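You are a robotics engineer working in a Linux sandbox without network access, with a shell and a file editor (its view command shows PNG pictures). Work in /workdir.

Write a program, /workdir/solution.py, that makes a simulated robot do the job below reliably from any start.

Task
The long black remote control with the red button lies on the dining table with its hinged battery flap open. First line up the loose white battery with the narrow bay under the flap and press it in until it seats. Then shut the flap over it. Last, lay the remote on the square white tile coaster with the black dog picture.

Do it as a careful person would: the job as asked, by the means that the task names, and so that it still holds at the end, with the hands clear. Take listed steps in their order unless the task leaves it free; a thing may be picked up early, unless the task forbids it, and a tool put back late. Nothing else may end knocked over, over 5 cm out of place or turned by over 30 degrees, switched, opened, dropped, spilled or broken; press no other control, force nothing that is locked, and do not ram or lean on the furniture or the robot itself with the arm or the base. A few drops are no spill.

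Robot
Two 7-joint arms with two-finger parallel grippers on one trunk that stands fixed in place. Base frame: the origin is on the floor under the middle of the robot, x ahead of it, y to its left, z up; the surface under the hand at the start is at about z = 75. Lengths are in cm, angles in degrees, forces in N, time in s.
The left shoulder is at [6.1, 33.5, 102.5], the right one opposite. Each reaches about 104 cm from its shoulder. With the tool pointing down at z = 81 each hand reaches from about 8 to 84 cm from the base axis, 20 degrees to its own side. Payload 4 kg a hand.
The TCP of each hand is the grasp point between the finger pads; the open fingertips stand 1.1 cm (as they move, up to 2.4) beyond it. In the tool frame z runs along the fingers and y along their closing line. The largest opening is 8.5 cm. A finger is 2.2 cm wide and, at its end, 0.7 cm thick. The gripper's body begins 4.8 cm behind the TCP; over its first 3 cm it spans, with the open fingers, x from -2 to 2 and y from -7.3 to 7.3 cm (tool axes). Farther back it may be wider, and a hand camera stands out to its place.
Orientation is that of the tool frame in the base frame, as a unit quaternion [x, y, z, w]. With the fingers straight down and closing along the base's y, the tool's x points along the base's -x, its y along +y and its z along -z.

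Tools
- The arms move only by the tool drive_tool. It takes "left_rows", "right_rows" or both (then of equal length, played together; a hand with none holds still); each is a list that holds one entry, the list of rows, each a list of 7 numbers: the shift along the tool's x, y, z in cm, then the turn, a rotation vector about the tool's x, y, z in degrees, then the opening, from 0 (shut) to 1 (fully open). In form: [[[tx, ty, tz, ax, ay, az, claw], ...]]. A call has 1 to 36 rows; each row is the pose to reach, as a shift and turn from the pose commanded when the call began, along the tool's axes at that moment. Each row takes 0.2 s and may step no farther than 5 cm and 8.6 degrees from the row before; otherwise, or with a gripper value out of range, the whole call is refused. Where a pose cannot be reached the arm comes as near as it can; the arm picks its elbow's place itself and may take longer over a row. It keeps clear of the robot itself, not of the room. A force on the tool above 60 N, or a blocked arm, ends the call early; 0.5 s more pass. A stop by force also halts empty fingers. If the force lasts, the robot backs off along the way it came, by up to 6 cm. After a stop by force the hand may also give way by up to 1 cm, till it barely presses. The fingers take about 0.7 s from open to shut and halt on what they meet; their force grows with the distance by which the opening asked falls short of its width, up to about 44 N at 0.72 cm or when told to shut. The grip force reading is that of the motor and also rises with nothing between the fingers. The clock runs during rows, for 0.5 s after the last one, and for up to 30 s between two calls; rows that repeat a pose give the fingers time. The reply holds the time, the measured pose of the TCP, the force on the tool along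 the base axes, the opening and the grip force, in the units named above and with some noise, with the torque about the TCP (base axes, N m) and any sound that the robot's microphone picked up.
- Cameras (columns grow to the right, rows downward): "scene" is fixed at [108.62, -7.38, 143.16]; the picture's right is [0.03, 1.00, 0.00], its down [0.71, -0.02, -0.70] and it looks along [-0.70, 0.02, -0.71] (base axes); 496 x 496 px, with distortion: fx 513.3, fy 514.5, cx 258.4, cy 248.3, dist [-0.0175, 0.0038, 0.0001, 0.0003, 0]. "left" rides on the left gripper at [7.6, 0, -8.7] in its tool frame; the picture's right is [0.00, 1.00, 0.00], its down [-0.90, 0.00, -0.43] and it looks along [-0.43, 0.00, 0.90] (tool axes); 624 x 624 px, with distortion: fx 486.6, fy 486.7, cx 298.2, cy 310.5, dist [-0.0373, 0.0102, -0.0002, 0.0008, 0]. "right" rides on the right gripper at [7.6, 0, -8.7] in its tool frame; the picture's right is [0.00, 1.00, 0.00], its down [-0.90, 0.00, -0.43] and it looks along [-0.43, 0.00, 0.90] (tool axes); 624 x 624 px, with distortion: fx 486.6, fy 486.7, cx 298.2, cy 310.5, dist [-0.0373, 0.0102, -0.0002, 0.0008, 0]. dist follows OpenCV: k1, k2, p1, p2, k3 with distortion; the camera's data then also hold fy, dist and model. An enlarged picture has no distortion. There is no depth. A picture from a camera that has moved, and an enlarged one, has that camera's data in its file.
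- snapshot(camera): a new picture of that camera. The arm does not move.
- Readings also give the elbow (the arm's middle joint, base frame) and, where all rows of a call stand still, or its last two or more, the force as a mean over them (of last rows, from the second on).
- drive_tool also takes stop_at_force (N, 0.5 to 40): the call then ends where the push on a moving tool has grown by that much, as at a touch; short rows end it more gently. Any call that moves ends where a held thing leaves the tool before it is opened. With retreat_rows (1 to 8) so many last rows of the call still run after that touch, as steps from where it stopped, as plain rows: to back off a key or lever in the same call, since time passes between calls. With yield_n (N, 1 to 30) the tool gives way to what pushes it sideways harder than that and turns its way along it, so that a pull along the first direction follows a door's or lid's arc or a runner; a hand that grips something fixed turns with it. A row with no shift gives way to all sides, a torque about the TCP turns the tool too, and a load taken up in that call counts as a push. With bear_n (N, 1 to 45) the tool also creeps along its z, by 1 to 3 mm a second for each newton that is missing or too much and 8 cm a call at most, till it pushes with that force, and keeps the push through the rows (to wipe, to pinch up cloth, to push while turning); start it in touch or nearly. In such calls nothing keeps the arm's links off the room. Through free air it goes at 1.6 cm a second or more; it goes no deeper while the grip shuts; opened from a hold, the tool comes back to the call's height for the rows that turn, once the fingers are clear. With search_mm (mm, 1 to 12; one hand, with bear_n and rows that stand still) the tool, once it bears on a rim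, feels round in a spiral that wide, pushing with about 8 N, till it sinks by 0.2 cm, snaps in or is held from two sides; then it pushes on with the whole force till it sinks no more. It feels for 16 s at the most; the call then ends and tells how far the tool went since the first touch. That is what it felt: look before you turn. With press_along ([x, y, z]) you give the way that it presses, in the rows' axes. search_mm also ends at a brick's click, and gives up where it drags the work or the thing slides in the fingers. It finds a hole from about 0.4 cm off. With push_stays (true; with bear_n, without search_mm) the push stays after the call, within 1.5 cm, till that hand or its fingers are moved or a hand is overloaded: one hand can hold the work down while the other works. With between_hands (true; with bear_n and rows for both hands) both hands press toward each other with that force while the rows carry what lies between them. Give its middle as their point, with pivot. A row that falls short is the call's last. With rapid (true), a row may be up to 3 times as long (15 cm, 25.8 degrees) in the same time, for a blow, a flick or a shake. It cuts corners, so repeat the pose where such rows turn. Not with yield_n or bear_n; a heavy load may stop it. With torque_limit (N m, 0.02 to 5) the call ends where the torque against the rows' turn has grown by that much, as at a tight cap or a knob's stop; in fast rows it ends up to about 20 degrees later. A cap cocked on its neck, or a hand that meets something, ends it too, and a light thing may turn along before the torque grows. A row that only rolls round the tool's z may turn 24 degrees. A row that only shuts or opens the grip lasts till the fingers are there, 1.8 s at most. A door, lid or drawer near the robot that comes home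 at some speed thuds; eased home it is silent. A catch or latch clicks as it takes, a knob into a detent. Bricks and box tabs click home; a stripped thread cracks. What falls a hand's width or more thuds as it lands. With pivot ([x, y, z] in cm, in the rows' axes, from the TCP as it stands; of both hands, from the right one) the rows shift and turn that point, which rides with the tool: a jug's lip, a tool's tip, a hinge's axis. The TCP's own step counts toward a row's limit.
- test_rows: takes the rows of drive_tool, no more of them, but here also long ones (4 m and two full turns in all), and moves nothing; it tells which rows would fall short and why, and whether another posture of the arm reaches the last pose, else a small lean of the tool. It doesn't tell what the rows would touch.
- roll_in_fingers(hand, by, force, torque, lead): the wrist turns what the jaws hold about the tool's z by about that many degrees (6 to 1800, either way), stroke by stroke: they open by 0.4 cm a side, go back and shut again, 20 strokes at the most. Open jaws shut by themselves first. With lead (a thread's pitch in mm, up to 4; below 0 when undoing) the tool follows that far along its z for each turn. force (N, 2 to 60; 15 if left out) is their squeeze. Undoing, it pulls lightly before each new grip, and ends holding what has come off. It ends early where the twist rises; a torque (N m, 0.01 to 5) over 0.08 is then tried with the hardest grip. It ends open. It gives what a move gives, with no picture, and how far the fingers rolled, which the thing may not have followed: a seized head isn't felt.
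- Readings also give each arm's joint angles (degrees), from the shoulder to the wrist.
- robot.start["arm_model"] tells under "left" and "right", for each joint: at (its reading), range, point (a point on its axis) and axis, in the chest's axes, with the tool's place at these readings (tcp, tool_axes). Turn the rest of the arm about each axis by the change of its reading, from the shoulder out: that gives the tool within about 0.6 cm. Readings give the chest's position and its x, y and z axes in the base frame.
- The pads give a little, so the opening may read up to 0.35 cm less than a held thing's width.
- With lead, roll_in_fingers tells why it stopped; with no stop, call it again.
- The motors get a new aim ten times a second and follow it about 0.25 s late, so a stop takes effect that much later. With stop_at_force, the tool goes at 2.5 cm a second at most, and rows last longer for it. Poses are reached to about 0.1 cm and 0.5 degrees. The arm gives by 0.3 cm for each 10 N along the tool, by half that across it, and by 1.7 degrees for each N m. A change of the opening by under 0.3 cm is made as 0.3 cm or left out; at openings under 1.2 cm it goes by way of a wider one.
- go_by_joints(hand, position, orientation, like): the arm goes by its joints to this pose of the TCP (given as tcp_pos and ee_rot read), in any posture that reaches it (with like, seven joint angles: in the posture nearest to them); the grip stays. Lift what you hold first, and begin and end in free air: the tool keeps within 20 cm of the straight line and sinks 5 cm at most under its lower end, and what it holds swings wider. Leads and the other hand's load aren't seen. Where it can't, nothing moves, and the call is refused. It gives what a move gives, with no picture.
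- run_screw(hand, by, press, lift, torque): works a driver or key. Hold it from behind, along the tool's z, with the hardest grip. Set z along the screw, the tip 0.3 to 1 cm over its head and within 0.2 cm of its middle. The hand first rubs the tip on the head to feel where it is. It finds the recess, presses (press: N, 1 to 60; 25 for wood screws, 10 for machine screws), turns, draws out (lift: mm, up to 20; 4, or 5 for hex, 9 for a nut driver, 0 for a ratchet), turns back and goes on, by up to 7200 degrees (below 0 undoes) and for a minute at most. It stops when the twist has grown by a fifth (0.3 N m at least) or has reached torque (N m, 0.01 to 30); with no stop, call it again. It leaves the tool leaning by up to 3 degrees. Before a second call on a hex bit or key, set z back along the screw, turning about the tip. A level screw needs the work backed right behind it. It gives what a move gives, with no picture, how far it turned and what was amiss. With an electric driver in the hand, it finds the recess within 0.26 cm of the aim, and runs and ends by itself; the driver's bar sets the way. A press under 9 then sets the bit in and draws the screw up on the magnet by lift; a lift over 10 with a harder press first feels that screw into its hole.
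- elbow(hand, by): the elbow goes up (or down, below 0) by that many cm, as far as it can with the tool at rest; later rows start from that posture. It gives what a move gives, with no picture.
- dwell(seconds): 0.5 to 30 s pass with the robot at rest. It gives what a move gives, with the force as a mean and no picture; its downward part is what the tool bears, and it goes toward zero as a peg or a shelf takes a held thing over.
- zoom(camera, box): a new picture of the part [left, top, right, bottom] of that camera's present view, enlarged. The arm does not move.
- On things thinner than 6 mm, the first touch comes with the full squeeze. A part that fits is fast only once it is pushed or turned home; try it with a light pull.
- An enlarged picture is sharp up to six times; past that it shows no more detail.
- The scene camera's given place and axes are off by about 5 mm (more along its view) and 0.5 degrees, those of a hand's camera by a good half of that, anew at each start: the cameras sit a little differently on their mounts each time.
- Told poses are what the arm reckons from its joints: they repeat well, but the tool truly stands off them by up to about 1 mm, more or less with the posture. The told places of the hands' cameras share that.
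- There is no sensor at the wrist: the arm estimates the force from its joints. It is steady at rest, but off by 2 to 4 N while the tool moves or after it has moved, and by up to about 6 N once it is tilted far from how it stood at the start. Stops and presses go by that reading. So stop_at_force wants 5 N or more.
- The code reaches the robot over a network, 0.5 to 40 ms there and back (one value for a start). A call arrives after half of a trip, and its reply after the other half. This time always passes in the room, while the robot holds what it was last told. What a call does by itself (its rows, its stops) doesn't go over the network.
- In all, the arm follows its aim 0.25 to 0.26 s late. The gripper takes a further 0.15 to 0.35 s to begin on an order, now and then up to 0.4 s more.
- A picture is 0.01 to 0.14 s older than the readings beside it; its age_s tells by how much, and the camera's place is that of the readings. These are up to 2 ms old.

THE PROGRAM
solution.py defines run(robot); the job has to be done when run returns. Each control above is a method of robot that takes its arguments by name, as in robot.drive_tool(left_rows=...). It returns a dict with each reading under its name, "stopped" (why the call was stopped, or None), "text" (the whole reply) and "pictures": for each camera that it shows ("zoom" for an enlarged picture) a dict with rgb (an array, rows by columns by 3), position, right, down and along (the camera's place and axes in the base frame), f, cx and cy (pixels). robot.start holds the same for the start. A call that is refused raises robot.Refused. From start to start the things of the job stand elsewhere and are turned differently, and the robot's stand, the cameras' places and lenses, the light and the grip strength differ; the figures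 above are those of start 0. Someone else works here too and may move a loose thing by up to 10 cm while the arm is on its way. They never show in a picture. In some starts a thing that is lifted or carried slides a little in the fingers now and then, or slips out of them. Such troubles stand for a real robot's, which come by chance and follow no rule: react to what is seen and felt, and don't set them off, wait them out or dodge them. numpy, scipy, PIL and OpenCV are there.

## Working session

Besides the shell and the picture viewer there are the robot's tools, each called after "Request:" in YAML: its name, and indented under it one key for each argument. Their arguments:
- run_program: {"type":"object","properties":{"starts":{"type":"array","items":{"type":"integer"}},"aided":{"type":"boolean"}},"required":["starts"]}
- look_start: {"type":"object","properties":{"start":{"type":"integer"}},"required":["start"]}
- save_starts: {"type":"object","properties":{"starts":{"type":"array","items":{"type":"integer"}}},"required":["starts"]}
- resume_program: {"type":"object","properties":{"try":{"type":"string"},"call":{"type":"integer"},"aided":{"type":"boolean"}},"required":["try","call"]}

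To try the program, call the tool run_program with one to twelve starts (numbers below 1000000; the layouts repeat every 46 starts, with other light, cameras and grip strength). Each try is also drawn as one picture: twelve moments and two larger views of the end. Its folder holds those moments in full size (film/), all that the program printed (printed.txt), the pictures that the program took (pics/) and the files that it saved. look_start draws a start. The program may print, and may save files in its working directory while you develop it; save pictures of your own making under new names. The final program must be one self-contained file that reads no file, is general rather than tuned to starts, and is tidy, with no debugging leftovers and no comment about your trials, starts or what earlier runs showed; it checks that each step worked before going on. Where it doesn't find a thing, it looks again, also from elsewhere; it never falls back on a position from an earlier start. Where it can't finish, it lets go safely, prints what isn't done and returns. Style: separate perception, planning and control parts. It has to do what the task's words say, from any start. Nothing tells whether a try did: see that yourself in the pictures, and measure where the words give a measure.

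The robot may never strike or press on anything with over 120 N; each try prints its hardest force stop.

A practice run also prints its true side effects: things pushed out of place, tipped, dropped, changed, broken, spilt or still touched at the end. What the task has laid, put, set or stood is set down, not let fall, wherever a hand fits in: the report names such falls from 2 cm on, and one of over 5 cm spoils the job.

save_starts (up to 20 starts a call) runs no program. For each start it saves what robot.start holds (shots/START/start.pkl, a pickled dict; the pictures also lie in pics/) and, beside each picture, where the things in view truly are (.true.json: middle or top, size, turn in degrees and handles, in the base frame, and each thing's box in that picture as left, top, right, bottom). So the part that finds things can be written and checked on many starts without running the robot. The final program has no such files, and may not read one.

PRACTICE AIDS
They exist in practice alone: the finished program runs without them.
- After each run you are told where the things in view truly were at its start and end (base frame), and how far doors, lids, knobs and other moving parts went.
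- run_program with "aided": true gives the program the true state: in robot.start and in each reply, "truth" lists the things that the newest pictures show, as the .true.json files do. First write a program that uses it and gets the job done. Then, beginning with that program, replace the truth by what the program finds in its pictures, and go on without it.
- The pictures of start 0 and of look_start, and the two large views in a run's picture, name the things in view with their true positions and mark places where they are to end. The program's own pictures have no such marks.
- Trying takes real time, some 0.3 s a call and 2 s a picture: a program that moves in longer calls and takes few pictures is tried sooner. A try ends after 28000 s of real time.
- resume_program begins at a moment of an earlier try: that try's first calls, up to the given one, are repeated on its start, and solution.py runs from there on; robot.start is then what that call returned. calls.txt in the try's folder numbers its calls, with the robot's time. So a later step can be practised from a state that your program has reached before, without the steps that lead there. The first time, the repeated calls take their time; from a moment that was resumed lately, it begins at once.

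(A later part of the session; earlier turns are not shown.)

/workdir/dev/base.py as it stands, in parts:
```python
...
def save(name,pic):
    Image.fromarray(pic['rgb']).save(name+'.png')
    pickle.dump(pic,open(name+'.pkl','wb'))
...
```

```bash
cd /workdir; ls; ls dev; cat dev/base.py; cat solution.py | tail -60; cat dev/gam.py; cat dev/sheet.py
```

```text
dev
pics
runs
shots
solution.py
start0
tbl.py
base.py
fam.py
gam.py
geo.py
grip.py
sheet.py
import numpy as np, json, pickle
from scipy.spatial.transform import Rotation as Rot
from PIL import Image

def down(yaw, tilt=0.0):
    """tool pointing down; yaw=0: camera on the robot side looking to +x. tilt>0: fingers lean to the camera's look direction"""
    R0=np.diag([-1.,1,-1])
    return Rot.from_euler('z',yaw,degrees=True).as_matrix()@Rot.from_euler('y',-tilt,degrees=True).as_matrix()@R0

class Arm:
    def __init__(s,robot,hand,st):
        s.r=robot; s.h=hand; s.st=st; s.claw=1.0
    @property
    def p(s): return np.array(s.st['last'][s.h+'_tcp_pos'],float)
    @property
    def R(s): return Rot.from_quat(s.st['last'][s.h+'_ee_rot']).as_matrix()
    def rows(s,p,R,claw,step=4.0,ang=8.0):
        d=s.R.T@(np.array(p)-s.p); rv=Rot.from_matrix(s.R.T@R).as_rotvec(degrees=True)
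        n=max(1,int(np.ceil(max(np.linalg.norm(d)/step,np.linalg.norm(rv)/ang))))
        return [list(map(float,np.r_[d*k/n,rv*k/n,claw])) for k in range(1,n+1)]
    def drive(s,rows,**kw):
        o=s.r.drive_tool(**{s.h+'_rows':[rows]},**kw); s.st['last']=o; return o
    def move(s,p,R=None,claw=None,step=4.0,ang=8.0,hold=0,**kw):
        if R is None: R=s.R
        if claw is not None: s.claw=claw
        while True:
            rows=s.rows(p,R,s.claw,step,ang)
            if len(rows)+hold<=36: break
            o=s.drive(rows[:30],**kw)
            if o['stopped']: return o
        return s.drive(rows+[rows[-1]]*hold,**kw)
    def grip(s,claw,n=1):
        s.claw=claw
        return s.drive([[0,0,0,0,0,0,claw]]*n)
def save(name,pic):
    Image.fromarray(pic['rgb']).save(name+'.png')
    pickle.dump(pic,open(name+'.pkl','wb'))
def truth(o): return {t['name']:t for t in (o['truth']['things'] if isinstance(o['truth'],dict) and 'things' in o['truth'] else o['truth'])}
def project(pic,P):
    d=np.atleast_2d(P)-pic['position']; z=d@pic['along']; x=d@pic['right']/z; y=d@pic['down']/z
    if 'dist' in pic and pic['dist'] is not None:
        k1,k2,p1,p2,k3=pic['dist']; r2=x*x+y*y; g=1+k1*r2+k2*r2**2+k3*r2**3
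        x,y=x*g+2*p1*x*y+p2*(r2+2*x*x), y*g+p1*(r2+2*y*y)+2*p2*x*y
    return np.c_[pic['f']*x+pic['cx'],pic.get('fy',pic['f'])*y+pic['cy']]
def brief(o,h='left'):
    return f"t={o['t']} p={o[h+'_tcp_pos']} F={o[h+'_ft_force']} gap={o[h+'_finger_gap']} g={o[h+'_gripper_force']} "+str([l[:110] for l in o['text'].split('\n') if not l.startswith(('left_','right_','chest','t:')) and 'allow' not in l])+str([k for k in o if not k.startswith(('left_','right_','chest')) and k not in('t','text','stopped','truth','pictures')])
def tr(robot,h='left',name=None):
    o=robot.snapshot(camera=h); T=truth(o)
    if name: save(name,o['pictures'][h])
    print('   ',{k[-6:]:(t['centre'],t.get('yaw'),t.get('tilt')) if 'now' not in t else t['now'] for k,t in T.items() if k in('battery','remote control','remote control battery flap')})
    return T
def scz(robot,P,name,half=10):
    sc=robot.snapshot(camera='scene')['pictures']['scene'] if 'scene' not in robot.start['pictures'] else robot.start['pictures']['scene']
    q=project(sc,P)[0]; h=half/np.linalg.norm(P-sc['position'])*sc['f']
    save(name,robot.zoom(camera='scene',box=[int(q[0]-h),int(q[1]-h),int(q[0]+h),int(q[1]+h)])['pictures']['zoom'])
def rot(ax,deg): return Rot.from_rotvec(np.array(ax,float)*deg,degrees=True).as_matrix()
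    @property
    def p(s): return np.array(s.st['last'][s.h+'_tcp_pos'],float)
    @property
    def R(s): return Rot.from_quat(s.st['last'][s.h+'_ee_rot']).as_matrix()
    def rows(s,p,R,claw,step=4.0,ang=8.0):
        d=s.R.T@(np.array(p)-s.p); rv=Rot.from_matrix(s.R.T@R).as_rotvec(degrees=True)
        n=max(1,int(np.ceil(max(np.linalg.norm(d)/step,np.linalg.norm(rv)/ang))))
        return [list(map(float,np.r_[d*k/n,rv*k/n,claw])) for k in range(1,n+1)]
    def drive(s,rows,**kw):
        o=s.r.drive_tool(**{s.h+'_rows':[rows]},**kw); s.st['last']=o; return o
    def move(s,p,R=None,claw=None,step=4.0,ang=8.0,hold=0,**kw):
        if R is None: R=s.R
        if claw is not None: s.claw=claw
        while True:
            rows=s.rows(p,R,s.claw,step,ang)
            if len(rows)+hold<=36: break
            o=s.drive(rows[:30],**kw)
            if o['stopped']: return o
        return s.drive(rows+[rows[-1]]*hold,**kw)
    def grip(s,claw,n=1):
        s.claw=claw
        return s.drive([[0,0,0,0,0,0,claw]]*n)
def save(name,pic):
    Image.fromarray(pic['rgb']).save(name+'.png')
    pickle.dump(pic,open(name+'.pkl','wb'))
def truth(o): return {t['name']:t for t in (o['truth']['things'] if isinstance(o['truth'],dict) and 'things' in o['truth'] else o['truth'])}
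def project(pic,P):
    d=np.atleast_2d(P)-pic['position']; z=d@pic['along']; x=d@pic['right']/z; y=d@pic['down']/z
    if 'dist' in pic and pic['dist'] is not None:
        k1,k2,p1,p2,k3=pic['dist']; r2=x*x+y*y; g=1+k1*r2+k2*r2**2+k3*r2**3
        x,y=x*g+2*p1*x*y+p2*(r2+2*x*x), y*g+p1*(r2+2*y*y)+2*p2*x*y
    return np.c_[pic['f']*x+pic['cx'],pic.get('fy',pic['f'])*y+pic['cy']]
def brief(o,h='left'):
    return f"t={o['t']} p={o[h+'_tcp_pos']} F={o[h+'_ft_force']} gap={o[h+'_finger_gap']} g={o[h+'_gripper_force']} "+str([l[:110] for l in o['text'].split('\n') if not l.startswith(('left_','right_','chest','t:')) and 'allow' not in l])+str([k for k in o if not k.startswith(('left_','right_','chest')) and k not in('t','text','stopped','truth','pictures')])
def tr(robot,h='left',name=None):
    o=robot.snapshot(camera=h); T=truth(o)
    if name: save(name,o['pictures'][h])
    print('   ',{k[-6:]:(t['centre'],t.get('yaw'),t.get('tilt')) if 'now' not in t else t['now'] for k,t in T.items() if k in('battery','remote control','remote control battery flap')})
    return T
def scz(robot,P,name,half=10):
    sc=robot.snapshot(camera='scene')['pictures']['scene'] if 'scene' not in robot.start['pictures'] else robot.start['pictures']['scene']
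    q=project(sc,P)[0]; h=half/np.linalg.norm(P-sc['position'])*sc['f']
    save(name,robot.zoom(camera='scene',box=[int(q[0]-h),int(q[1]-h),int(q[0]+h),int(q[1]+h)])['pictures']['zoom'])
def rot(ax,deg): return Rot.from_rotvec(np.array(ax,float)*deg,degrees=True).as_matrix()
def run(robot):
    st={'last':robot.start}
    A={'left':Arm(robot,'left',st),'right':Arm(robot,'right',st)}
    def shot(name,h,tgt=None,half=5):
        o=robot.snapshot(camera=h); p=o['pictures'][h]; T=o['truth']
        if tgt is not None:
            q=project(p,tgt)[0]; w=half*p['f']/np.linalg.norm(tgt-p['position'])
            p=robot.zoom(camera=h,box=[int(max(0,q[0]-w)),int(max(0,q[1]-w)),int(min(623,q[0]+w)),int(min(623,q[1]+w))])['pictures']['zoom']
        p['truth']=T
        if h!='scene': p['tcp']=A[h].p; p['R']=A[h].R; p['gap']=st['last'][h+'_finger_gap']
        pickle.dump(p,open(name+'.pkl','wb'))
    T=truth(robot.start); c=np.array(T['remote control']['centre']); b=np.array(T['battery']['centre'])
    for h,s,y in(('left',1,16),('right',-1,-20)):
        a=A[h]; a.move([52,s*22,110],down(90*s)); o=a.move([55,y,115],down(179*s,-38),hold=2); print(h,o[h+'_joint angles'])
    for h in ('left','right','scene'): shot('survey_'+h,h)
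    L=A['left']; L.move([b[0],b[1],92],down(180)); L.move([b[0]-1,b[1],83],down(180),claw=0.3,hold=1); shot('bat','left',b,4.5)
import sys
from PIL import Image, ImageDraw
import numpy as np
out=sys.argv[1]; cols=int(sys.argv[2]); size=int(sys.argv[3]); fs=sys.argv[4:]
rows=(len(fs)+cols-1)//cols
im=Image.new('RGB',(cols*size,rows*size))
for i,f in enumerate(fs):
    a=Image.open(f).convert('RGB'); k=size/max(a.size); a=a.resize((int(a.size[0]*k),int(a.size[1]*k)),Image.LANCZOS)
    a=Image.fromarray((255*(np.array(a)/255.)**0.65).astype('uint8'))
    ImageDraw.Draw(a).text((4,4),'/'.join(f.split('/')[-3:]),fill=(255,255,0)); im.paste(a,(size*(i%cols),size*(i//cols)))
im.save(out)
import sys
from PIL import Image, ImageDraw
out=sys.argv[1]; cols=int(sys.argv[2]); size=int(sys.argv[3]); fs=sys.argv[4:]
rows=(len(fs)+cols-1)//cols
im=Image.new('RGB',(cols*size,rows*size))
for i,f in enumerate(fs):
    a=Image.open(f).convert('RGB'); a.thumbnail((size,size),Image.LANCZOS)
    if max(a.size)<size: k=size/max(a.size); a=a.resize((int(a.size[0]*k),int(a.size[1]*k)),Image.BICUBIC)
    ImageDraw.Draw(a).text((4,4),'/'.join(f.split('/')[-3:]),fill=(255,255,0)); im.paste(a,(size*(i%cols),size*(i//cols)))
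im.save(out)
```

```bash
cd /workdir; cat dev/geo.py; echo ------; cat dev/grip.py; echo -----; cat tbl.py; python3 tbl.py; ls runs; ls runs/012_start2
```

```text
import sys; sys.path.insert(0,'dev')
from base import *
from scipy.optimize import least_squares
D='runs/006_start21/'
pics={n:pickle.load(open(D+n+'_z.pkl','rb')) for n in ['v0','v1','v2','v3','v5','v7','v8']}
obs={
'v0':dict(pLn=(187,127),pLf=(201,452),tn_a=(274,196),tn_b=(349,196),tn_c=(274,184),tn_d=(349,184),tf_a=(279,444),tf_b=(347,444),tf_c=(280,457),tf_d=(347,457),minus=(309,225),plus=(313,370),sk_n=(377,185),sk_f=(370,539),fl_n=(532,279),hn=(450,163)),
'v1':dict(pLn=(729-624,114),pLf=(771-624,292),tn_a=(809-624,195),tn_b=(873-624,195),tn_c=(809-624,188),tn_d=(873-624,188),tf_a=(829-624,316),tf_b=(884-624,316),tf_c=(829-624,321),tf_d=(884-624,321),plus=(854-624,254),sk_n=(887-624,247),sk_f=(898-624,399),fl_n=(990-624,420),fl_f=(983-624,549),hn=(954-624,203),bm=(1191-624,247),bp=(1156-624,328),ft_n=(1073-624,384),lip_n=(1088-624,487),lip_f=(1079-624,528)),
'v7':dict(pLn=(1119-624,1441-1248),pLf=(748-624,1441-1248),minus=(1017-624,1554-1248),plus=(856-624,1557-1248),tn_a=(1071-624,1549-1248),tn_c=(1088-624,1549-1248),tn_b=(1070-624,1614-1248),tn_d=(1085-624,1614-1248),tf_a=(796-624,1549-1248),tf_c=(779-624,1549-1248),tf_b=(797-624,1614-1248),tf_d=(782-624,1614-1248),sk_n=(1134-624,1683-1248),sk_f=(732-624,1683-1248)),
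'v8':dict(pLn=(1757-1248,1404-1248),pLf=(1360-1248,1404-1248),minus=(1647-1248,1516-1248),plus=(1478-1248,1519-1248),sk_n=(1764-1248,1668-1248),sk_f=(1352-1248,1668-1248)),
'v2':dict(red=(1694-1248,202),bm=(1544-1248,267),bp=(1613-1248,330),pLn=(1341-1248,361),fl_f=(1569-1248,517),fl_n=(1405-1248,404),ft_f=(1598-1248,478)),
'v3':dict(red=(403,795-624),bm=(281,895-624),bp=(366,940-624),pLn=(136,1034-624),fl_f=(362,1128-624),fl_n=(171,1051-624),ft_f=(380,1083-624)),
'v5':dict(bm=(1627-1248,723-624),bp=(1751-1248,788-624),pLn=(1414-1248,933-624),fl_f=(1748-1248,1063-624),fl_n=(1467-1248,955-624),ft_f=(1776-1248,998-624)),
}
names=sorted({k for o in obs.values() for k in o})
c=np.array([62.8,6,75]); Rr=Rot.from_euler('z',-2,degrees=True).as_matrix()
def cam(p,x):
    q=dict(p); Rc=np.c_[p['right'],p['down'],p['along']]; q['position']=p['position']+Rc@x[:3]
    Rn=Rc@Rot.from_rotvec(x[3:6],degrees=True).as_matrix(); q['right'],q['down'],q['along']=Rn.T; return q
def res(x):
    r=[]
    for n,o in obs.items():
        q=cam(pics[n],x)
        for k,uv in o.items():
            i=names.index(k); r+=list(project(q,c+Rr@x[6+3*i:9+3*i])[0]-uv)
    return np.r_[r,x[:3]/0.3,x[3:6]/0.3]
s=least_squares(res,np.zeros(6+3*len(names)),loss='soft_l1'); print(s.x[:6].round(2),np.sqrt(np.mean(s.fun**2)))
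for i,k in enumerate(names): print(k,s.x[6+3*i:9+3*i].round(2))
------
import sys; sys.path.insert(0,'dev')
from base import *
import cv2
# rectify start pictures on the plane x_tool=1.1
ims=[]
for s in range(46):
    d=pickle.load(open(f'shots/{s}/start.pkl','rb'))
    for h in('left','right'):
        p=d['pictures'][h]; R=Rot.from_quat(d[h+'_ee_rot']).as_matrix(); t=np.array(d[h+'_tcp_pos'])
        if s<4: print(s,h,(R.T@(p['position']-t)).round(2),(R.T@p['along']).round(3),p['f'],p['cx'],p['cy'],p['rgb'].shape,d[h+'_finger_gap'])
        y,z=np.meshgrid(np.arange(-7,7,0.01),np.arange(2,-4,-0.01))
        q=project(p,(R@np.c_[np.full(y.size,1.1),y.ravel(),z.ravel()].T).T+t).astype('f4')
        ims.append(cv2.remap(p['rgb'],q[:,0].reshape(y.shape),q[:,1].reshape(y.shape),cv2.INTER_LINEAR).astype('f4'))
m=np.mean(ims,0); m=(255*(m/255)**.6).astype('uint8').copy()
for y in range(-7,8): cv2.line(m,(700+100*y,0),(700+100*y,15),(255,0,0))
for z in range(-4,3): cv2.line(m,(690,200-100*z),(710,200-100*z),(255,0,0))
Image.fromarray(np.vstack([m,(255*(ims[0]/255)**.6).astype('uint8'),(255*(ims[7]/255)**.6).astype('uint8')])).save('pics/a.png')
out=[]
for n in ['g_open','g_0','g_side']:
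    p=pickle.load(open(f'runs/006_start21/{n}.pkl','rb')); R=p['R']; t=p['tcp']
    a,z=np.meshgrid(np.arange(-12,12,0.04),np.arange(-24,4,0.04))
    P=np.c_[a.ravel()*0,a.ravel(),z.ravel()] if n!='g_side' else np.c_[a.ravel(),0*a.ravel(),z.ravel()]
    print(n,R.T@p['along'])
    q=project(p,(R@P.T).T+t).astype('f4')
    m=cv2.remap(p['rgb'],q[:,0].reshape(a.shape),q[:,1].reshape(a.shape),cv2.INTER_LINEAR); m=(255*(m/255)**.6).astype('uint8').copy()
    for k in range(0,700,50):
        for j in range(0,600,50): cv2.circle(m,(j,k),1,(255,0,0) if (j!=300 and k!=600) else (0,255,0),-1)
    out.append(m)
Image.fromarray(np.hstack(out)).save('pics/b.png')
-----
import pickle, json, numpy as np
from PIL import Image, ImageDraw
for s in range(46):
    d=pickle.load(open(f'shots/{s}/start.pkl','rb'))
    th={}
    for c in ['scene','left','right']:
        for t in json.load(open(f'shots/{s}/pics/000_{c}.true.json'))['things']:
            th[t['name']]=t
    r=th.get('remote control'); b=th.get('battery'); c=th.get('tile coaster'); f=th.get('remote control battery flap')
    oth=[(n,t['centre']) for n,t in th.items() if not n.startswith('remote') and n not in('battery','tile coaster')]
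    print(s,'R',r['centre'],r['size'],r['yaw'],'F',f['now'],'B',b['centre'],b['size'],b['yaw'],'C',c['centre'],c['size'],c['yaw'])
    print('     ',oth, d['pictures']['scene']['position'], d['left_tcp_pos'], d['right_tcp_pos'])
for k in range(0,46,12):
    im=Image.new('RGB',(496*4,496*3))
    for i in range(12):
        if k+i<46:
            a=Image.open(f'shots/{k+i}/pics/000_scene.png'); ImageDraw.Draw(a).text((5,5),str(k+i),fill=(255,0,0))
            im.paste(a,(496*(i%4),496*(i//4)))
    im.save(f'pics/sheet{k}.png')
0 R [63.8, -4.0, 76.0] [7.2, 17.5, 2.0] 32.0 F 118.0 B [68.1, 15.0, 75.7] [4.9, 1.4, 1.4] -180.0 C [58.0, -29.5, 75.4] [10.0, 10.0, 0.8] -166.0
      [('candle lid', [90.0, -25.0, 85.2]), ('jar candle', [90.0, -25.0, 80.0])] [108.62  -7.38 143.16] [44.46, 11.7, 105.67] [56.05, -26.1, 95.51]
1 R [83.0, 5.9, 76.0] [7.2, 17.5, 2.0] 62.0 F 118.0 B [68.1, 25.0, 75.7] [4.9, 1.4, 1.4] 180.0 C [59.2, 0.5, 75.4] [10.0, 10.0, 0.8] -178.0
      [('candle lid', [90.0, -15.0, 85.2]), ('jar candle', [90.0, -15.0, 80.0])] [112.48  46.59 135.92] [48.01, 25.47, 100.25] [52.35, -14.51, 100.21]
2 R [85.6, 8.0, 76.0] [7.2, 17.5, 2.0] -72.0 F 118.0 B [68.1, 25.0, 75.7] [4.9, 1.4, 1.4] 180.0 C [57.8, 3.2, 75.4] [10.0, 10.0, 0.8] 127.0
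      [] [114.05  54.36 182.75] [48.66, 24.17, 104.26] [44.23, -12.46, 104.3]
3 R [91.6, -1.7, 76.0] [7.2, 17.5, 2.0] -150.0 F 118.0 B [73.1, 20.0, 75.7] [4.9, 1.4, 1.4] 180.0 C [60.5, -34.4, 75.4] [10.0, 10.0, 0.8] 86.0
      [] [113.07 -42.93 155.07] [50.62, 19.73, 100.49] [47.92, -25.69, 103.16]
4 R [76.7, -9.3, 76.0] [7.2, 17.5, 2.0] -35.0 F 118.0 B [68.1, 15.0, 75.7] [4.9, 1.4, 1.4] -180.0 C [59.7, -18.3, 75.4] [10.0, 10.0, 0.8] 110.0
      [('front charger bay', [88.8, 16.7, 78.6]), ('back charger bay', [88.8, 12.5, 78.6]), ('battery charger', [88.0, 14.2, 76.5])] [ 94.31  41.87 139.14] [50.62, 19.81, 99.56] [48.62, -24.33, 101.84]
5 R [86.3, -4.2, 76.0] [7.2, 17.5, 2.0] 141.0 F 118.0 B [68.1, 20.0, 75.7] [4.9, 1.4, 1.4] -180.0 C [59.3, -4.2, 75.4] [10.0, 10.0, 0.8] -156.0
      [('front charger bay', [88.8, 21.7, 78.6]), ('back charger bay', [88.8, 17.5, 78.6]), ('battery charger', [88.0, 19.2, 76.5]), ('candle lid', [90.0, -20.0, 85.2])] [106.29 -42.23 144.41] [50.26, 20.67, 98.35] [48.54, -24.45, 100.16]
6 R [66.2, 7.9, 76.0] [7.2, 17.5, 2.0] -91.0 F 118.0 B [68.1, 20.0, 75.7] [4.9, 1.4, 1.4] 180.0 C [66.8, -8.6, 75.4] [10.0, 10.0, 0.8] 133.0
      [('candle lid', [90.0, -20.0, 85.2]), ('jar candle', [90.0, -20.0, 80.0])] [ 94.53  22.75 146.68] [48.91, 23.64, 101.09] [53.14, -11.42, 99.98]
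7 R [71.9, -0.8, 76.0] [7.2, 17.5, 2.0] 27.0 F 118.0 B [68.1, 15.0, 75.7] [4.9, 1.4, 1.4] 180.0 C [56.8, -28.9, 75.4] [10.0, 10.0, 0.8] 18.0
      [('candle lid', [90.0, -25.0, 85.2]), ('back charger bay', [88.8, 12.5, 78.6]), ('front charger bay', [88.8, 16.7, 78.6]), ('battery charger', [88.0, 14.2, 76.5]), ('jar candle', [90.0, -25.0, 80.0])] [118.69  23.9  178.31] [52.87, 12.59, 99.26] [52.87, -33.66, 96.4]
8 R [93.8, -7.9, 76.0] [7.2, 17.5, 2.0] -103.0 F 118.0 B [68.1, 15.0, 75.7] [4.9, 1.4, 1.4] 180.0 C [64.4, -18.2, 75.4] [10.0, 10.0, 0.8] 54.0
      [('candle lid', [90.0, -25.0, 85.2])] [123.67  28.59 144.19] [50.21, 20.85, 104.95] [49.67, -22.12, 102.23]
9 R [59.0, -3.5, 76.0] [7.2, 17.5, 2.0] 146.0 F 118.0 B [68.1, 20.0, 75.7] [4.9, 1.4, 1.4] 180.0 C [56.1, -37.4, 75.4] [10.0, 10.0, 0.8] 30.0
      [('candle lid', [90.0, -20.0, 85.2]), ('jar candle', [90.0, -20.0, 80.0])] [104.66 -56.41 134.28] [43.6, 14.56, 104.91] [56.36, -27.35, 97.06]
10 R [83.0, 5.3, 76.0] [7.2, 17.5, 2.0] -92.0 F 118.0 B [68.1, 20.0, 75.7] [4.9, 1.4, 1.4] -180.0 C [56.3, -39.0, 75.4] [10.0, 10.0, 0.8] -89.0
      [('back charger bay', [88.8, 17.5, 78.6]), ('front charger bay', [88.8, 21.7, 78.6])] [ 99.81  45.12 143.31] [51.09, 18.42, 102.45] [43.67, -14.44, 105.1]
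11 R [81.7, 0.7, 76.0] [7.2, 17.5, 2.0] -84.0 F 118.0 B [68.1, 20.0, 75.7] [4.9, 1.4, 1.4] 180.0 C [59.7, -29.5, 75.4] [10.0, 10.0, 0.8] 94.0
      [('candle lid', [90.0, -20.0, 85.2]), ('back charger bay', [88.8, 17.5, 78.6]), ('front charger bay', [88.8, 21.7, 78.6]), ('battery charger', [88.0, 19.2, 76.5]), ('jar candle', [90.0, -20.0, 80.0])] [ 73.46  57.61 139.43] [51.29, 17.92, 96.27] [51.0, -18.89, 98.05]
12 R [57.0, 14.0, 76.0] [7.2, 17.5, 2.0] 40.0 F 118.0 B [68.1, 25.0, 75.7] [4.9, 1.4, 1.4] 180.0 C [56.6, -5.3, 75.4] [10.0, 10.0, 0.8] -151.0
      [('candle lid', [90.0, -15.0, 85.2]), ('jar candle', [90.0, -15.0, 80.0]), ('candle snuffer', [90.8, 41.0, 76.6])] [101.66  34.72 140.08] [52.5, 40.69, 101.27] [52.29, -15.0, 102.06]
13 R [91.8, -1.3, 76.0] [7.2, 17.5, 2.0] 43.0 F 118.0 B [68.1, 20.0, 75.7] [4.9, 1.4, 1.4] 180.0 C [60.0, -28.1, 75.4] [10.0, 10.0, 0.8] 21.0
      [('front charger bay', [88.8, 21.7, 78.6]), ('back charger bay', [88.8, 17.5, 78.6]), ('battery charger', [88.0, 19.2, 76.5])] [108.8   37.48 149.98] [50.52, 20.09, 98.29] [46.56, -28.04, 103.95]
14 R [88.4, 0.0, 76.0] [7.2, 17.5, 2.0] -84.0 F 118.0 B [68.1, 20.0, 75.7] [4.9, 1.4, 1.4] 180.0 C [56.8, -1.3, 75.4] [10.0, 10.0, 0.8] -19.0
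      [('front charger bay', [88.8, 21.7, 78.6]), ('back charger bay', [88.8, 17.5, 78.6]), ('battery charger', [88.0, 19.2, 76.5]), ('arc lighter', [93.3, 30.0, 75.7]), ('candle snuffer', [90.8, 36.0, 76.6]), ('lighter switch', [91.2, 30.0, 76.7]), ('candle lid', [90.0, -20.0, 85.2]), ('jar candle', [90.0, -20.0, 80.0])] [121.26  -4.02 147.88] [56.53, 27.05, 97.71] [51.41, -17.71, 101.24]
15 R [63.1, -2.7, 76.0] [7.2, 17.5, 2.0] -128.0 F 118.0 B [68.1, 15.0, 75.7] [4.9, 1.4, 1.4] -180.0 C [59.6, -23.2, 75.4] [10.0, 10.0, 0.8] 123.0
      [] [ 94.32  34.38 137.48] [51.11, 18.49, 104.48] [48.03, -25.46, 101.27]
16 R [70.6, -2.4, 76.0] [7.2, 17.5, 2.0] 167.0 F 118.0 B [68.1, 20.0, 75.7] [4.9, 1.4, 1.4] 180.0 C [56.9, -34.8, 75.4] [10.0, 10.0, 0.8] 25.0
      [('candle lid', [90.0, -20.0, 85.2]), ('jar candle', [90.0, -20.0, 80.0])] [113.28 -47.1  130.68] [49.33, 22.77, 105.76] [57.46, -25.19, 95.89]
17 R [88.2, -4.9, 76.0] [7.2, 17.5, 2.0] -39.0 F 118.0 B [68.1, 15.0, 75.7] [4.9, 1.4, 1.4] 180.0 C [60.1, -3.0, 75.4] [10.0, 10.0, 0.8] 175.0
      [('front charger bay', [88.8, 16.7, 78.6]), ('candle snuffer', [90.8, 31.0, 76.6]), ('arc lighter', [93.3, 25.0, 75.7]), ('battery charger', [88.0, 14.2, 76.5]), ('back charger bay', [88.8, 12.5, 78.6]), ('battery tester test button', [79.6, 53.0, 77.2]), ('lighter switch', [91.2, 25.0, 76.7]), ('battery tester', [83.0, 53.0, 76.6]), ('candle lid', [90.0, -25.0, 85.2])] [118.98 -38.6  132.26] [56.12, 26.93, 97.09] [49.73, -22.0, 104.78]
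18 R [79.2, 0.9, 76.0] [7.2, 17.5, 2.0] 100.0 F 118.0 B [68.1, 20.0, 75.7] [4.9, 1.4, 1.4] 180.0 C [59.1, -11.3, 75.4] [10.0, 10.0, 0.8] 4.0
      [('candle lid', [90.0, -20.0, 85.2]), ('back charger bay', [88.8, 17.5, 78.6]), ('front charger bay', [88.8, 21.7, 78.6]), ('jar candle', [90.0, -20.0, 80.0]), ('battery charger', [88.0, 19.2, 76.5])] [ 94.23  33.76 151.82] [51.37, 17.81, 101.16] [51.5, -17.35, 99.9]
19 R [70.5, 5.5, 76.0] [7.2, 17.5, 2.0] -77.0 F 118.0 B [73.1, 15.0, 75.7] [4.9, 1.4, 1.4] -180.0 C [70.4, -11.9, 75.4] [10.0, 10.0, 0.8] -162.0
      [] [138.8   43.89 148.15] [48.72, 24.09, 101.38] [50.99, -18.87, 99.63]
20 R [81.8, 5.9, 76.0] [7.2, 17.5, 2.0] -108.0 F 118.0 B [73.1, 20.0, 75.7] [4.9, 1.4, 1.4] 180.0 C [62.0, -23.3, 75.4] [10.0, 10.0, 0.8] 149.0
      [] [128.59 -20.24 135.74] [48.36, 24.8, 106.27] [52.62, -13.47, 102.24]
21 R [62.8, 6.0, 76.0] [7.2, 17.5, 2.0] -2.0 F 118.0 B [73.1, 25.0, 75.7] [4.9, 1.4, 1.4] 180.0 C [60.6, -12.4, 75.4] [10.0, 10.0, 0.8] 63.0
      [] [110.77  31.09 134.24] [52.45, 30.41, 95.63] [44.59, -11.33, 105.63]
22 R [66.8, 8.1, 76.0] [7.2, 17.5, 2.0] -95.0 F 118.0 B [68.1, 15.0, 75.7] [4.9, 1.4, 1.4] 180.0 C [56.3, -43.1, 75.4] [10.0, 10.0, 0.8] 121.0
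      [('front charger bay', [88.8, 16.7, 78.6]), ('back charger bay', [88.8, 12.5, 78.6]), ('battery charger', [88.0, 14.2, 76.5])] [102.22 -65.32 139.68] [51.75, 16.53, 98.94] [48.09, -25.4, 104.86]
23 R [70.2, 9.0, 76.0] [7.2, 17.5, 2.0] -70.0 F 118.0 B [73.1, 20.0, 75.7] [4.9, 1.4, 1.4] -180.0 C [60.2, -14.9, 75.4] [10.0, 10.0, 0.8] -12.0
      [] [ 81.23  58.41 135.45] [47.92, 25.61, 103.98] [50.8, -19.26, 97.7]
24 R [81.0, -3.9, 76.0] [7.2, 17.5, 2.0] -107.0 F 118.0 B [73.1, 20.0, 75.7] [4.9, 1.4, 1.4] -180.0 C [61.4, -33.9, 75.4] [10.0, 10.0, 0.8] -39.0
      [] [112.14 -26.45 153.96] [52.04, 15.7, 97.15] [49.49, -22.51, 99.73]
25 R [70.5, -0.9, 76.0] [7.2, 17.5, 2.0] -125.0 F 118.0 B [73.1, 15.0, 75.7] [4.9, 1.4, 1.4] -180.0 C [60.3, -43.3, 75.4] [10.0, 10.0, 0.8] -4.0
      [] [ 91.49 -52.86 155.74] [52.51, 13.82, 100.88] [48.43, -24.65, 101.07]
26 R [89.7, -2.3, 76.0] [7.2, 17.5, 2.0] -8.0 F 118.0 B [68.1, 20.0, 75.7] [4.9, 1.4, 1.4] 180.0 C [59.4, -31.5, 75.4] [10.0, 10.0, 0.8] -88.0
      [('back charger bay', [88.8, 17.5, 78.6]), ('front charger bay', [88.8, 21.7, 78.6]), ('battery charger', [88.0, 19.2, 76.5]), ('candle lid', [90.0, -20.0, 85.2])] [ 84.54  75.07 173.43] [51.32, 17.9, 96.01] [50.04, -21.21, 100.96]
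27 R [77.2, 1.4, 76.0] [7.2, 17.5, 2.0] 7.0 F 118.0 B [73.1, 15.0, 75.7] [4.9, 1.4, 1.4] -180.0 C [64.7, -1.7, 75.4] [10.0, 10.0, 0.8] -168.0
      [] [ 89.9  -49.57 133.85] [50.42, 20.19, 105.25] [43.49, -14.89, 106.08]
28 R [83.7, 3.0, 76.0] [7.2, 17.5, 2.0] -25.0 F 118.0 B [73.1, 20.0, 75.7] [4.9, 1.4, 1.4] 180.0 C [62.5, 2.4, 75.4] [10.0, 10.0, 0.8] 89.0
      [('front charger bay', [93.8, 21.7, 78.6]), ('battery charger', [93.0, 19.2, 76.5])] [ 88.76  57.49 142.44] [54.58, 30.84, 96.43] [52.3, -14.63, 101.02]
29 R [69.0, -9.8, 76.0] [7.2, 17.5, 2.0] 55.0 F 118.0 B [73.1, 15.0, 75.7] [4.9, 1.4, 1.4] 180.0 C [64.2, -33.9, 75.4] [10.0, 10.0, 0.8] -157.0
      [] [  9.24 -57.51 129.86] [52.35, 14.62, 103.62] [50.95, -35.43, 104.44]
30 R [70.6, 2.4, 76.0] [7.2, 17.5, 2.0] 93.0 F 118.0 B [73.1, 20.0, 75.7] [4.9, 1.4, 1.4] 180.0 C [60.2, -15.7, 75.4] [10.0, 10.0, 0.8] 74.0
      [] [ 86.38  52.42 134.7 ] [49.65, 22.07, 105.56] [50.34, -20.47, 103.48]
31 R [76.0, 2.0, 76.0] [7.2, 17.5, 2.0] 39.0 F 118.0 B [73.1, 15.0, 75.7] [4.9, 1.4, 1.4] 180.0 C [73.8, -18.1, 75.4] [10.0, 10.0, 0.8] -37.0
      [] [104.85  65.07 168.7 ] [50.56, 19.98, 102.61] [49.41, -22.6, 106.34]
32 R [79.4, -4.9, 76.0] [7.2, 17.5, 2.0] 29.0 F 118.0 B [73.1, 25.0, 75.7] [4.9, 1.4, 1.4] -180.0 C [62.3, -25.4, 75.4] [10.0, 10.0, 0.8] -70.0
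      [('candle lid', [95.0, -15.0, 85.2])] [108.96  47.15 131.37] [52.09, 15.63, 101.81] [54.94, -30.17, 95.36]
33 R [84.2, 0.2, 76.0] [7.2, 17.5, 2.0] -95.0 F 118.0 B [68.1, 20.0, 75.7] [4.9, 1.4, 1.4] -180.0 C [61.1, -12.1, 75.4] [10.0, 10.0, 0.8] 179.0
      [('front charger bay', [88.8, 21.7, 78.6]), ('battery charger', [88.0, 19.2, 76.5]), ('back charger bay', [88.8, 17.5, 78.6]), ('arc lighter', [93.3, 30.0, 75.7]), ('candle snuffer', [90.8, 36.0, 76.6]), ('lighter switch', [91.2, 30.0, 76.7]), ('jar candle', [90.0, -20.0, 80.0]), ('battery tester', [83.0, 58.0, 76.6])] [127.23  30.31 130.73] [55.71, 28.97, 96.26] [50.02, -21.19, 96.66]
34 R [89.6, -6.7, 76.0] [7.2, 17.5, 2.0] 70.0 F 118.0 B [68.1, 20.0, 75.7] [4.9, 1.4, 1.4] 180.0 C [56.6, -21.7, 75.4] [10.0, 10.0, 0.8] -43.0
      [('back charger bay', [88.8, 17.5, 78.6]), ('battery charger', [88.0, 19.2, 76.5]), ('front charger bay', [88.8, 21.7, 78.6])] [127.53  25.21 138.64] [52.81, 12.96, 97.73] [48.49, -24.6, 104.05]
35 R [70.5, -10.9, 76.0] [7.2, 17.5, 2.0] -175.0 F 118.0 B [68.1, 20.0, 75.7] [4.9, 1.4, 1.4] 180.0 C [56.3, -31.2, 75.4] [10.0, 10.0, 0.8] -99.0
      [('back charger bay', [88.8, 17.5, 78.6]), ('front charger bay', [88.8, 21.7, 78.6]), ('battery charger', [88.0, 19.2, 76.5]), ('candle lid', [90.0, -20.0, 85.2])] [106.25  55.85 170.27] [52.41, 14.36, 99.68] [50.14, -20.95, 105.96]
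36 R [81.1, -3.1, 76.0] [7.2, 17.5, 2.0] -36.0 F 118.0 B [68.1, 20.0, 75.7] [4.9, 1.4, 1.4] 180.0 C [57.7, -21.5, 75.4] [10.0, 10.0, 0.8] -29.0
      [] [107.26  -4.48 154.79] [49.44, 22.62, 105.04] [46.84, -27.59, 104.02]
37 R [91.7, -9.8, 76.0] [7.2, 17.5, 2.0] 52.0 F 118.0 B [68.1, 15.0, 75.7] [4.9, 1.4, 1.4] 180.0 C [63.0, -12.5, 75.4] [10.0, 10.0, 0.8] 107.0
      [] [ 81.1  -56.57 152.41] [44.58, 11.17, 106.23] [46.73, -27.77, 104.85]
38 R [63.1, 12.6, 76.0] [7.2, 17.5, 2.0] -65.0 F 118.0 B [68.1, 25.0, 75.7] [4.9, 1.4, 1.4] -180.0 C [59.4, -16.9, 75.4] [10.0, 10.0, 0.8] -152.0
      [('candle lid', [90.0, -15.0, 85.2]), ('front charger bay', [88.8, 26.7, 78.6]), ('jar candle', [90.0, -15.0, 80.0]), ('battery charger', [88.0, 24.2, 76.5]), ('back charger bay', [88.8, 22.5, 78.6]), ('candle snuffer', [90.8, 41.0, 76.6]), ('arc lighter', [93.3, 35.0, 75.7])] [103.67   1.88 149.84] [51.78, 35.36, 99.52] [53.31, -10.55, 101.86]
39 R [55.5, 1.9, 76.0] [7.2, 17.5, 2.0] -154.0 F 118.0 B [68.1, 15.0, 75.7] [4.9, 1.4, 1.4] -180.0 C [56.6, -30.2, 75.4] [10.0, 10.0, 0.8] 28.0
      [('candle lid', [90.0, -25.0, 85.2]), ('front charger bay', [88.8, 16.7, 78.6]), ('back charger bay', [88.8, 12.5, 78.6]), ('battery charger', [88.0, 14.2, 76.5]), ('jar candle', [90.0, -25.0, 80.0])] [108.61 -39.04 132.46] [50.93, 18.92, 99.37] [50.02, -21.31, 96.79]
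40 R [86.2, -7.0, 76.0] [7.2, 17.5, 2.0] 99.0 F 118.0 B [68.1, 20.0, 75.7] [4.9, 1.4, 1.4] 180.0 C [61.5, -13.5, 75.4] [10.0, 10.0, 0.8] -51.0
      [('back charger bay', [88.8, 17.5, 78.6]), ('front charger bay', [88.8, 21.7, 78.6]), ('battery charger', [88.0, 19.2, 76.5])] [102.45  48.92 139.43] [50.89, 19.01, 101.92] [48.28, -25.05, 102.56]
41 R [86.6, -0.5, 76.0] [7.2, 17.5, 2.0] 0.0 F 118.0 B [68.1, 15.0, 75.7] [4.9, 1.4, 1.4] -180.0 C [57.1, -3.0, 75.4] [10.0, 10.0, 0.8] -20.0
      [('candle lid', [90.0, -25.0, 85.2]), ('jar candle', [90.0, -25.0, 80.0]), ('front charger bay', [88.8, 16.7, 78.6])] [120.59  32.83 129.21] [50.01, 21.25, 100.75] [52.56, -26.23, 97.02]
42 R [79.8, 0.8, 76.0] [7.2, 17.5, 2.0] 133.0 F 118.0 B [73.1, 20.0, 75.7] [4.9, 1.4, 1.4] 180.0 C [61.9, -11.3, 75.4] [10.0, 10.0, 0.8] 22.0
      [] [120.25  34.5  133.37] [46.46, 28.33, 105.06] [52.23, -14.94, 96.07]
43 R [82.5, 1.3, 76.0] [7.2, 17.5, 2.0] -47.0 F 118.0 B [68.1, 25.0, 75.7] [4.9, 1.4, 1.4] 180.0 C [56.1, -22.7, 75.4] [10.0, 10.0, 0.8] -136.0
      [('candle lid', [90.0, -15.0, 85.2])] [121.54  27.17 138.44] [49.73, 21.86, 105.05] [49.73, -21.96, 98.04]
44 R [76.1, 4.9, 76.0] [7.2, 17.5, 2.0] 117.0 F 118.0 B [68.1, 20.0, 75.7] [4.9, 1.4, 1.4] 180.0 C [59.4, -22.4, 75.4] [10.0, 10.0, 0.8] -180.0
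      [('candle lid', [90.0, -20.0, 85.2]), ('front charger bay', [88.8, 21.7, 78.6]), ('back charger bay', [88.8, 17.5, 78.6]), ('battery charger', [88.0, 19.2, 76.5]), ('jar candle', [90.0, -20.0, 80.0]), ('arc lighter', [93.3, 30.0, 75.7]), ('candle snuffer', [90.8, 36.0, 76.6]), ('lighter switch', [91.2, 30.0, 76.7])] [110.04 -10.11 152.52] [52.01, 25.57, 98.12] [52.51, -13.96, 100.48]
45 R [62.1, -8.9, 76.0] [7.2, 17.5, 2.0] 116.0 F 118.0 B [68.1, 20.0, 75.7] [4.9, 1.4, 1.4] 180.0 C [58.1, -33.4, 75.4] [10.0, 10.0, 0.8] 49.0
      [('candle lid', [90.0, -20.0, 85.2]), ('back charger bay', [88.8, 17.5, 78.6]), ('front charger bay', [88.8, 21.7, 78.6]), ('battery charger', [88.0, 19.2, 76.5])] [101.86  29.39 142.51] [51.46, 17.47, 99.1] [49.89, -21.66, 99.3]
002_start1
005_start0
006_start21
007_start21
008_start21
009_start21
010_start21
011_start13
011_start14
011_start26
011_start8
012_start11
012_start12
012_start17
012_start2
012_start22
012_start25
012_start27
012_start29
012_start3
012_start5
012_start8
012_start9
bat.pkl
calls.txt
film
film.png
pics
printed.txt
solution.py
survey_left.pkl
survey_right.pkl
survey_scene.pkl
```

```bash
cd /workdir; python3 - <<'E'
import pickle,glob,numpy as np
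from PIL import Image
ss=[2,3,5,8]
im=Image.new('RGB',(624*3,624*len(ss)))
for i,s in enumerate(ss):
    for j,n in enumerate(['survey_left','survey_right','survey_scene']):
        p=pickle.load(open(f'runs/012_start{s}/{n}.pkl','rb'))
        im.paste(Image.fromarray(p['rgb']),(624*j,624*i))
im.resize((1404,1872)).save('pics/a.png')
ss=[2,3,5,8,9,11,12,17,22,25,27,29]
im=Image.new('RGB',(400*4,400*3))
for i,s in enumerate(ss):
    p=pickle.load(open(f'runs/012_start{s}/bat.pkl','rb'))
    im.paste(Image.fromarray(p['rgb']).resize((400,400)),(400*(i%4),400*(i//4)))
im.save('pics/b.png')
E
```

```text
(no output)
```

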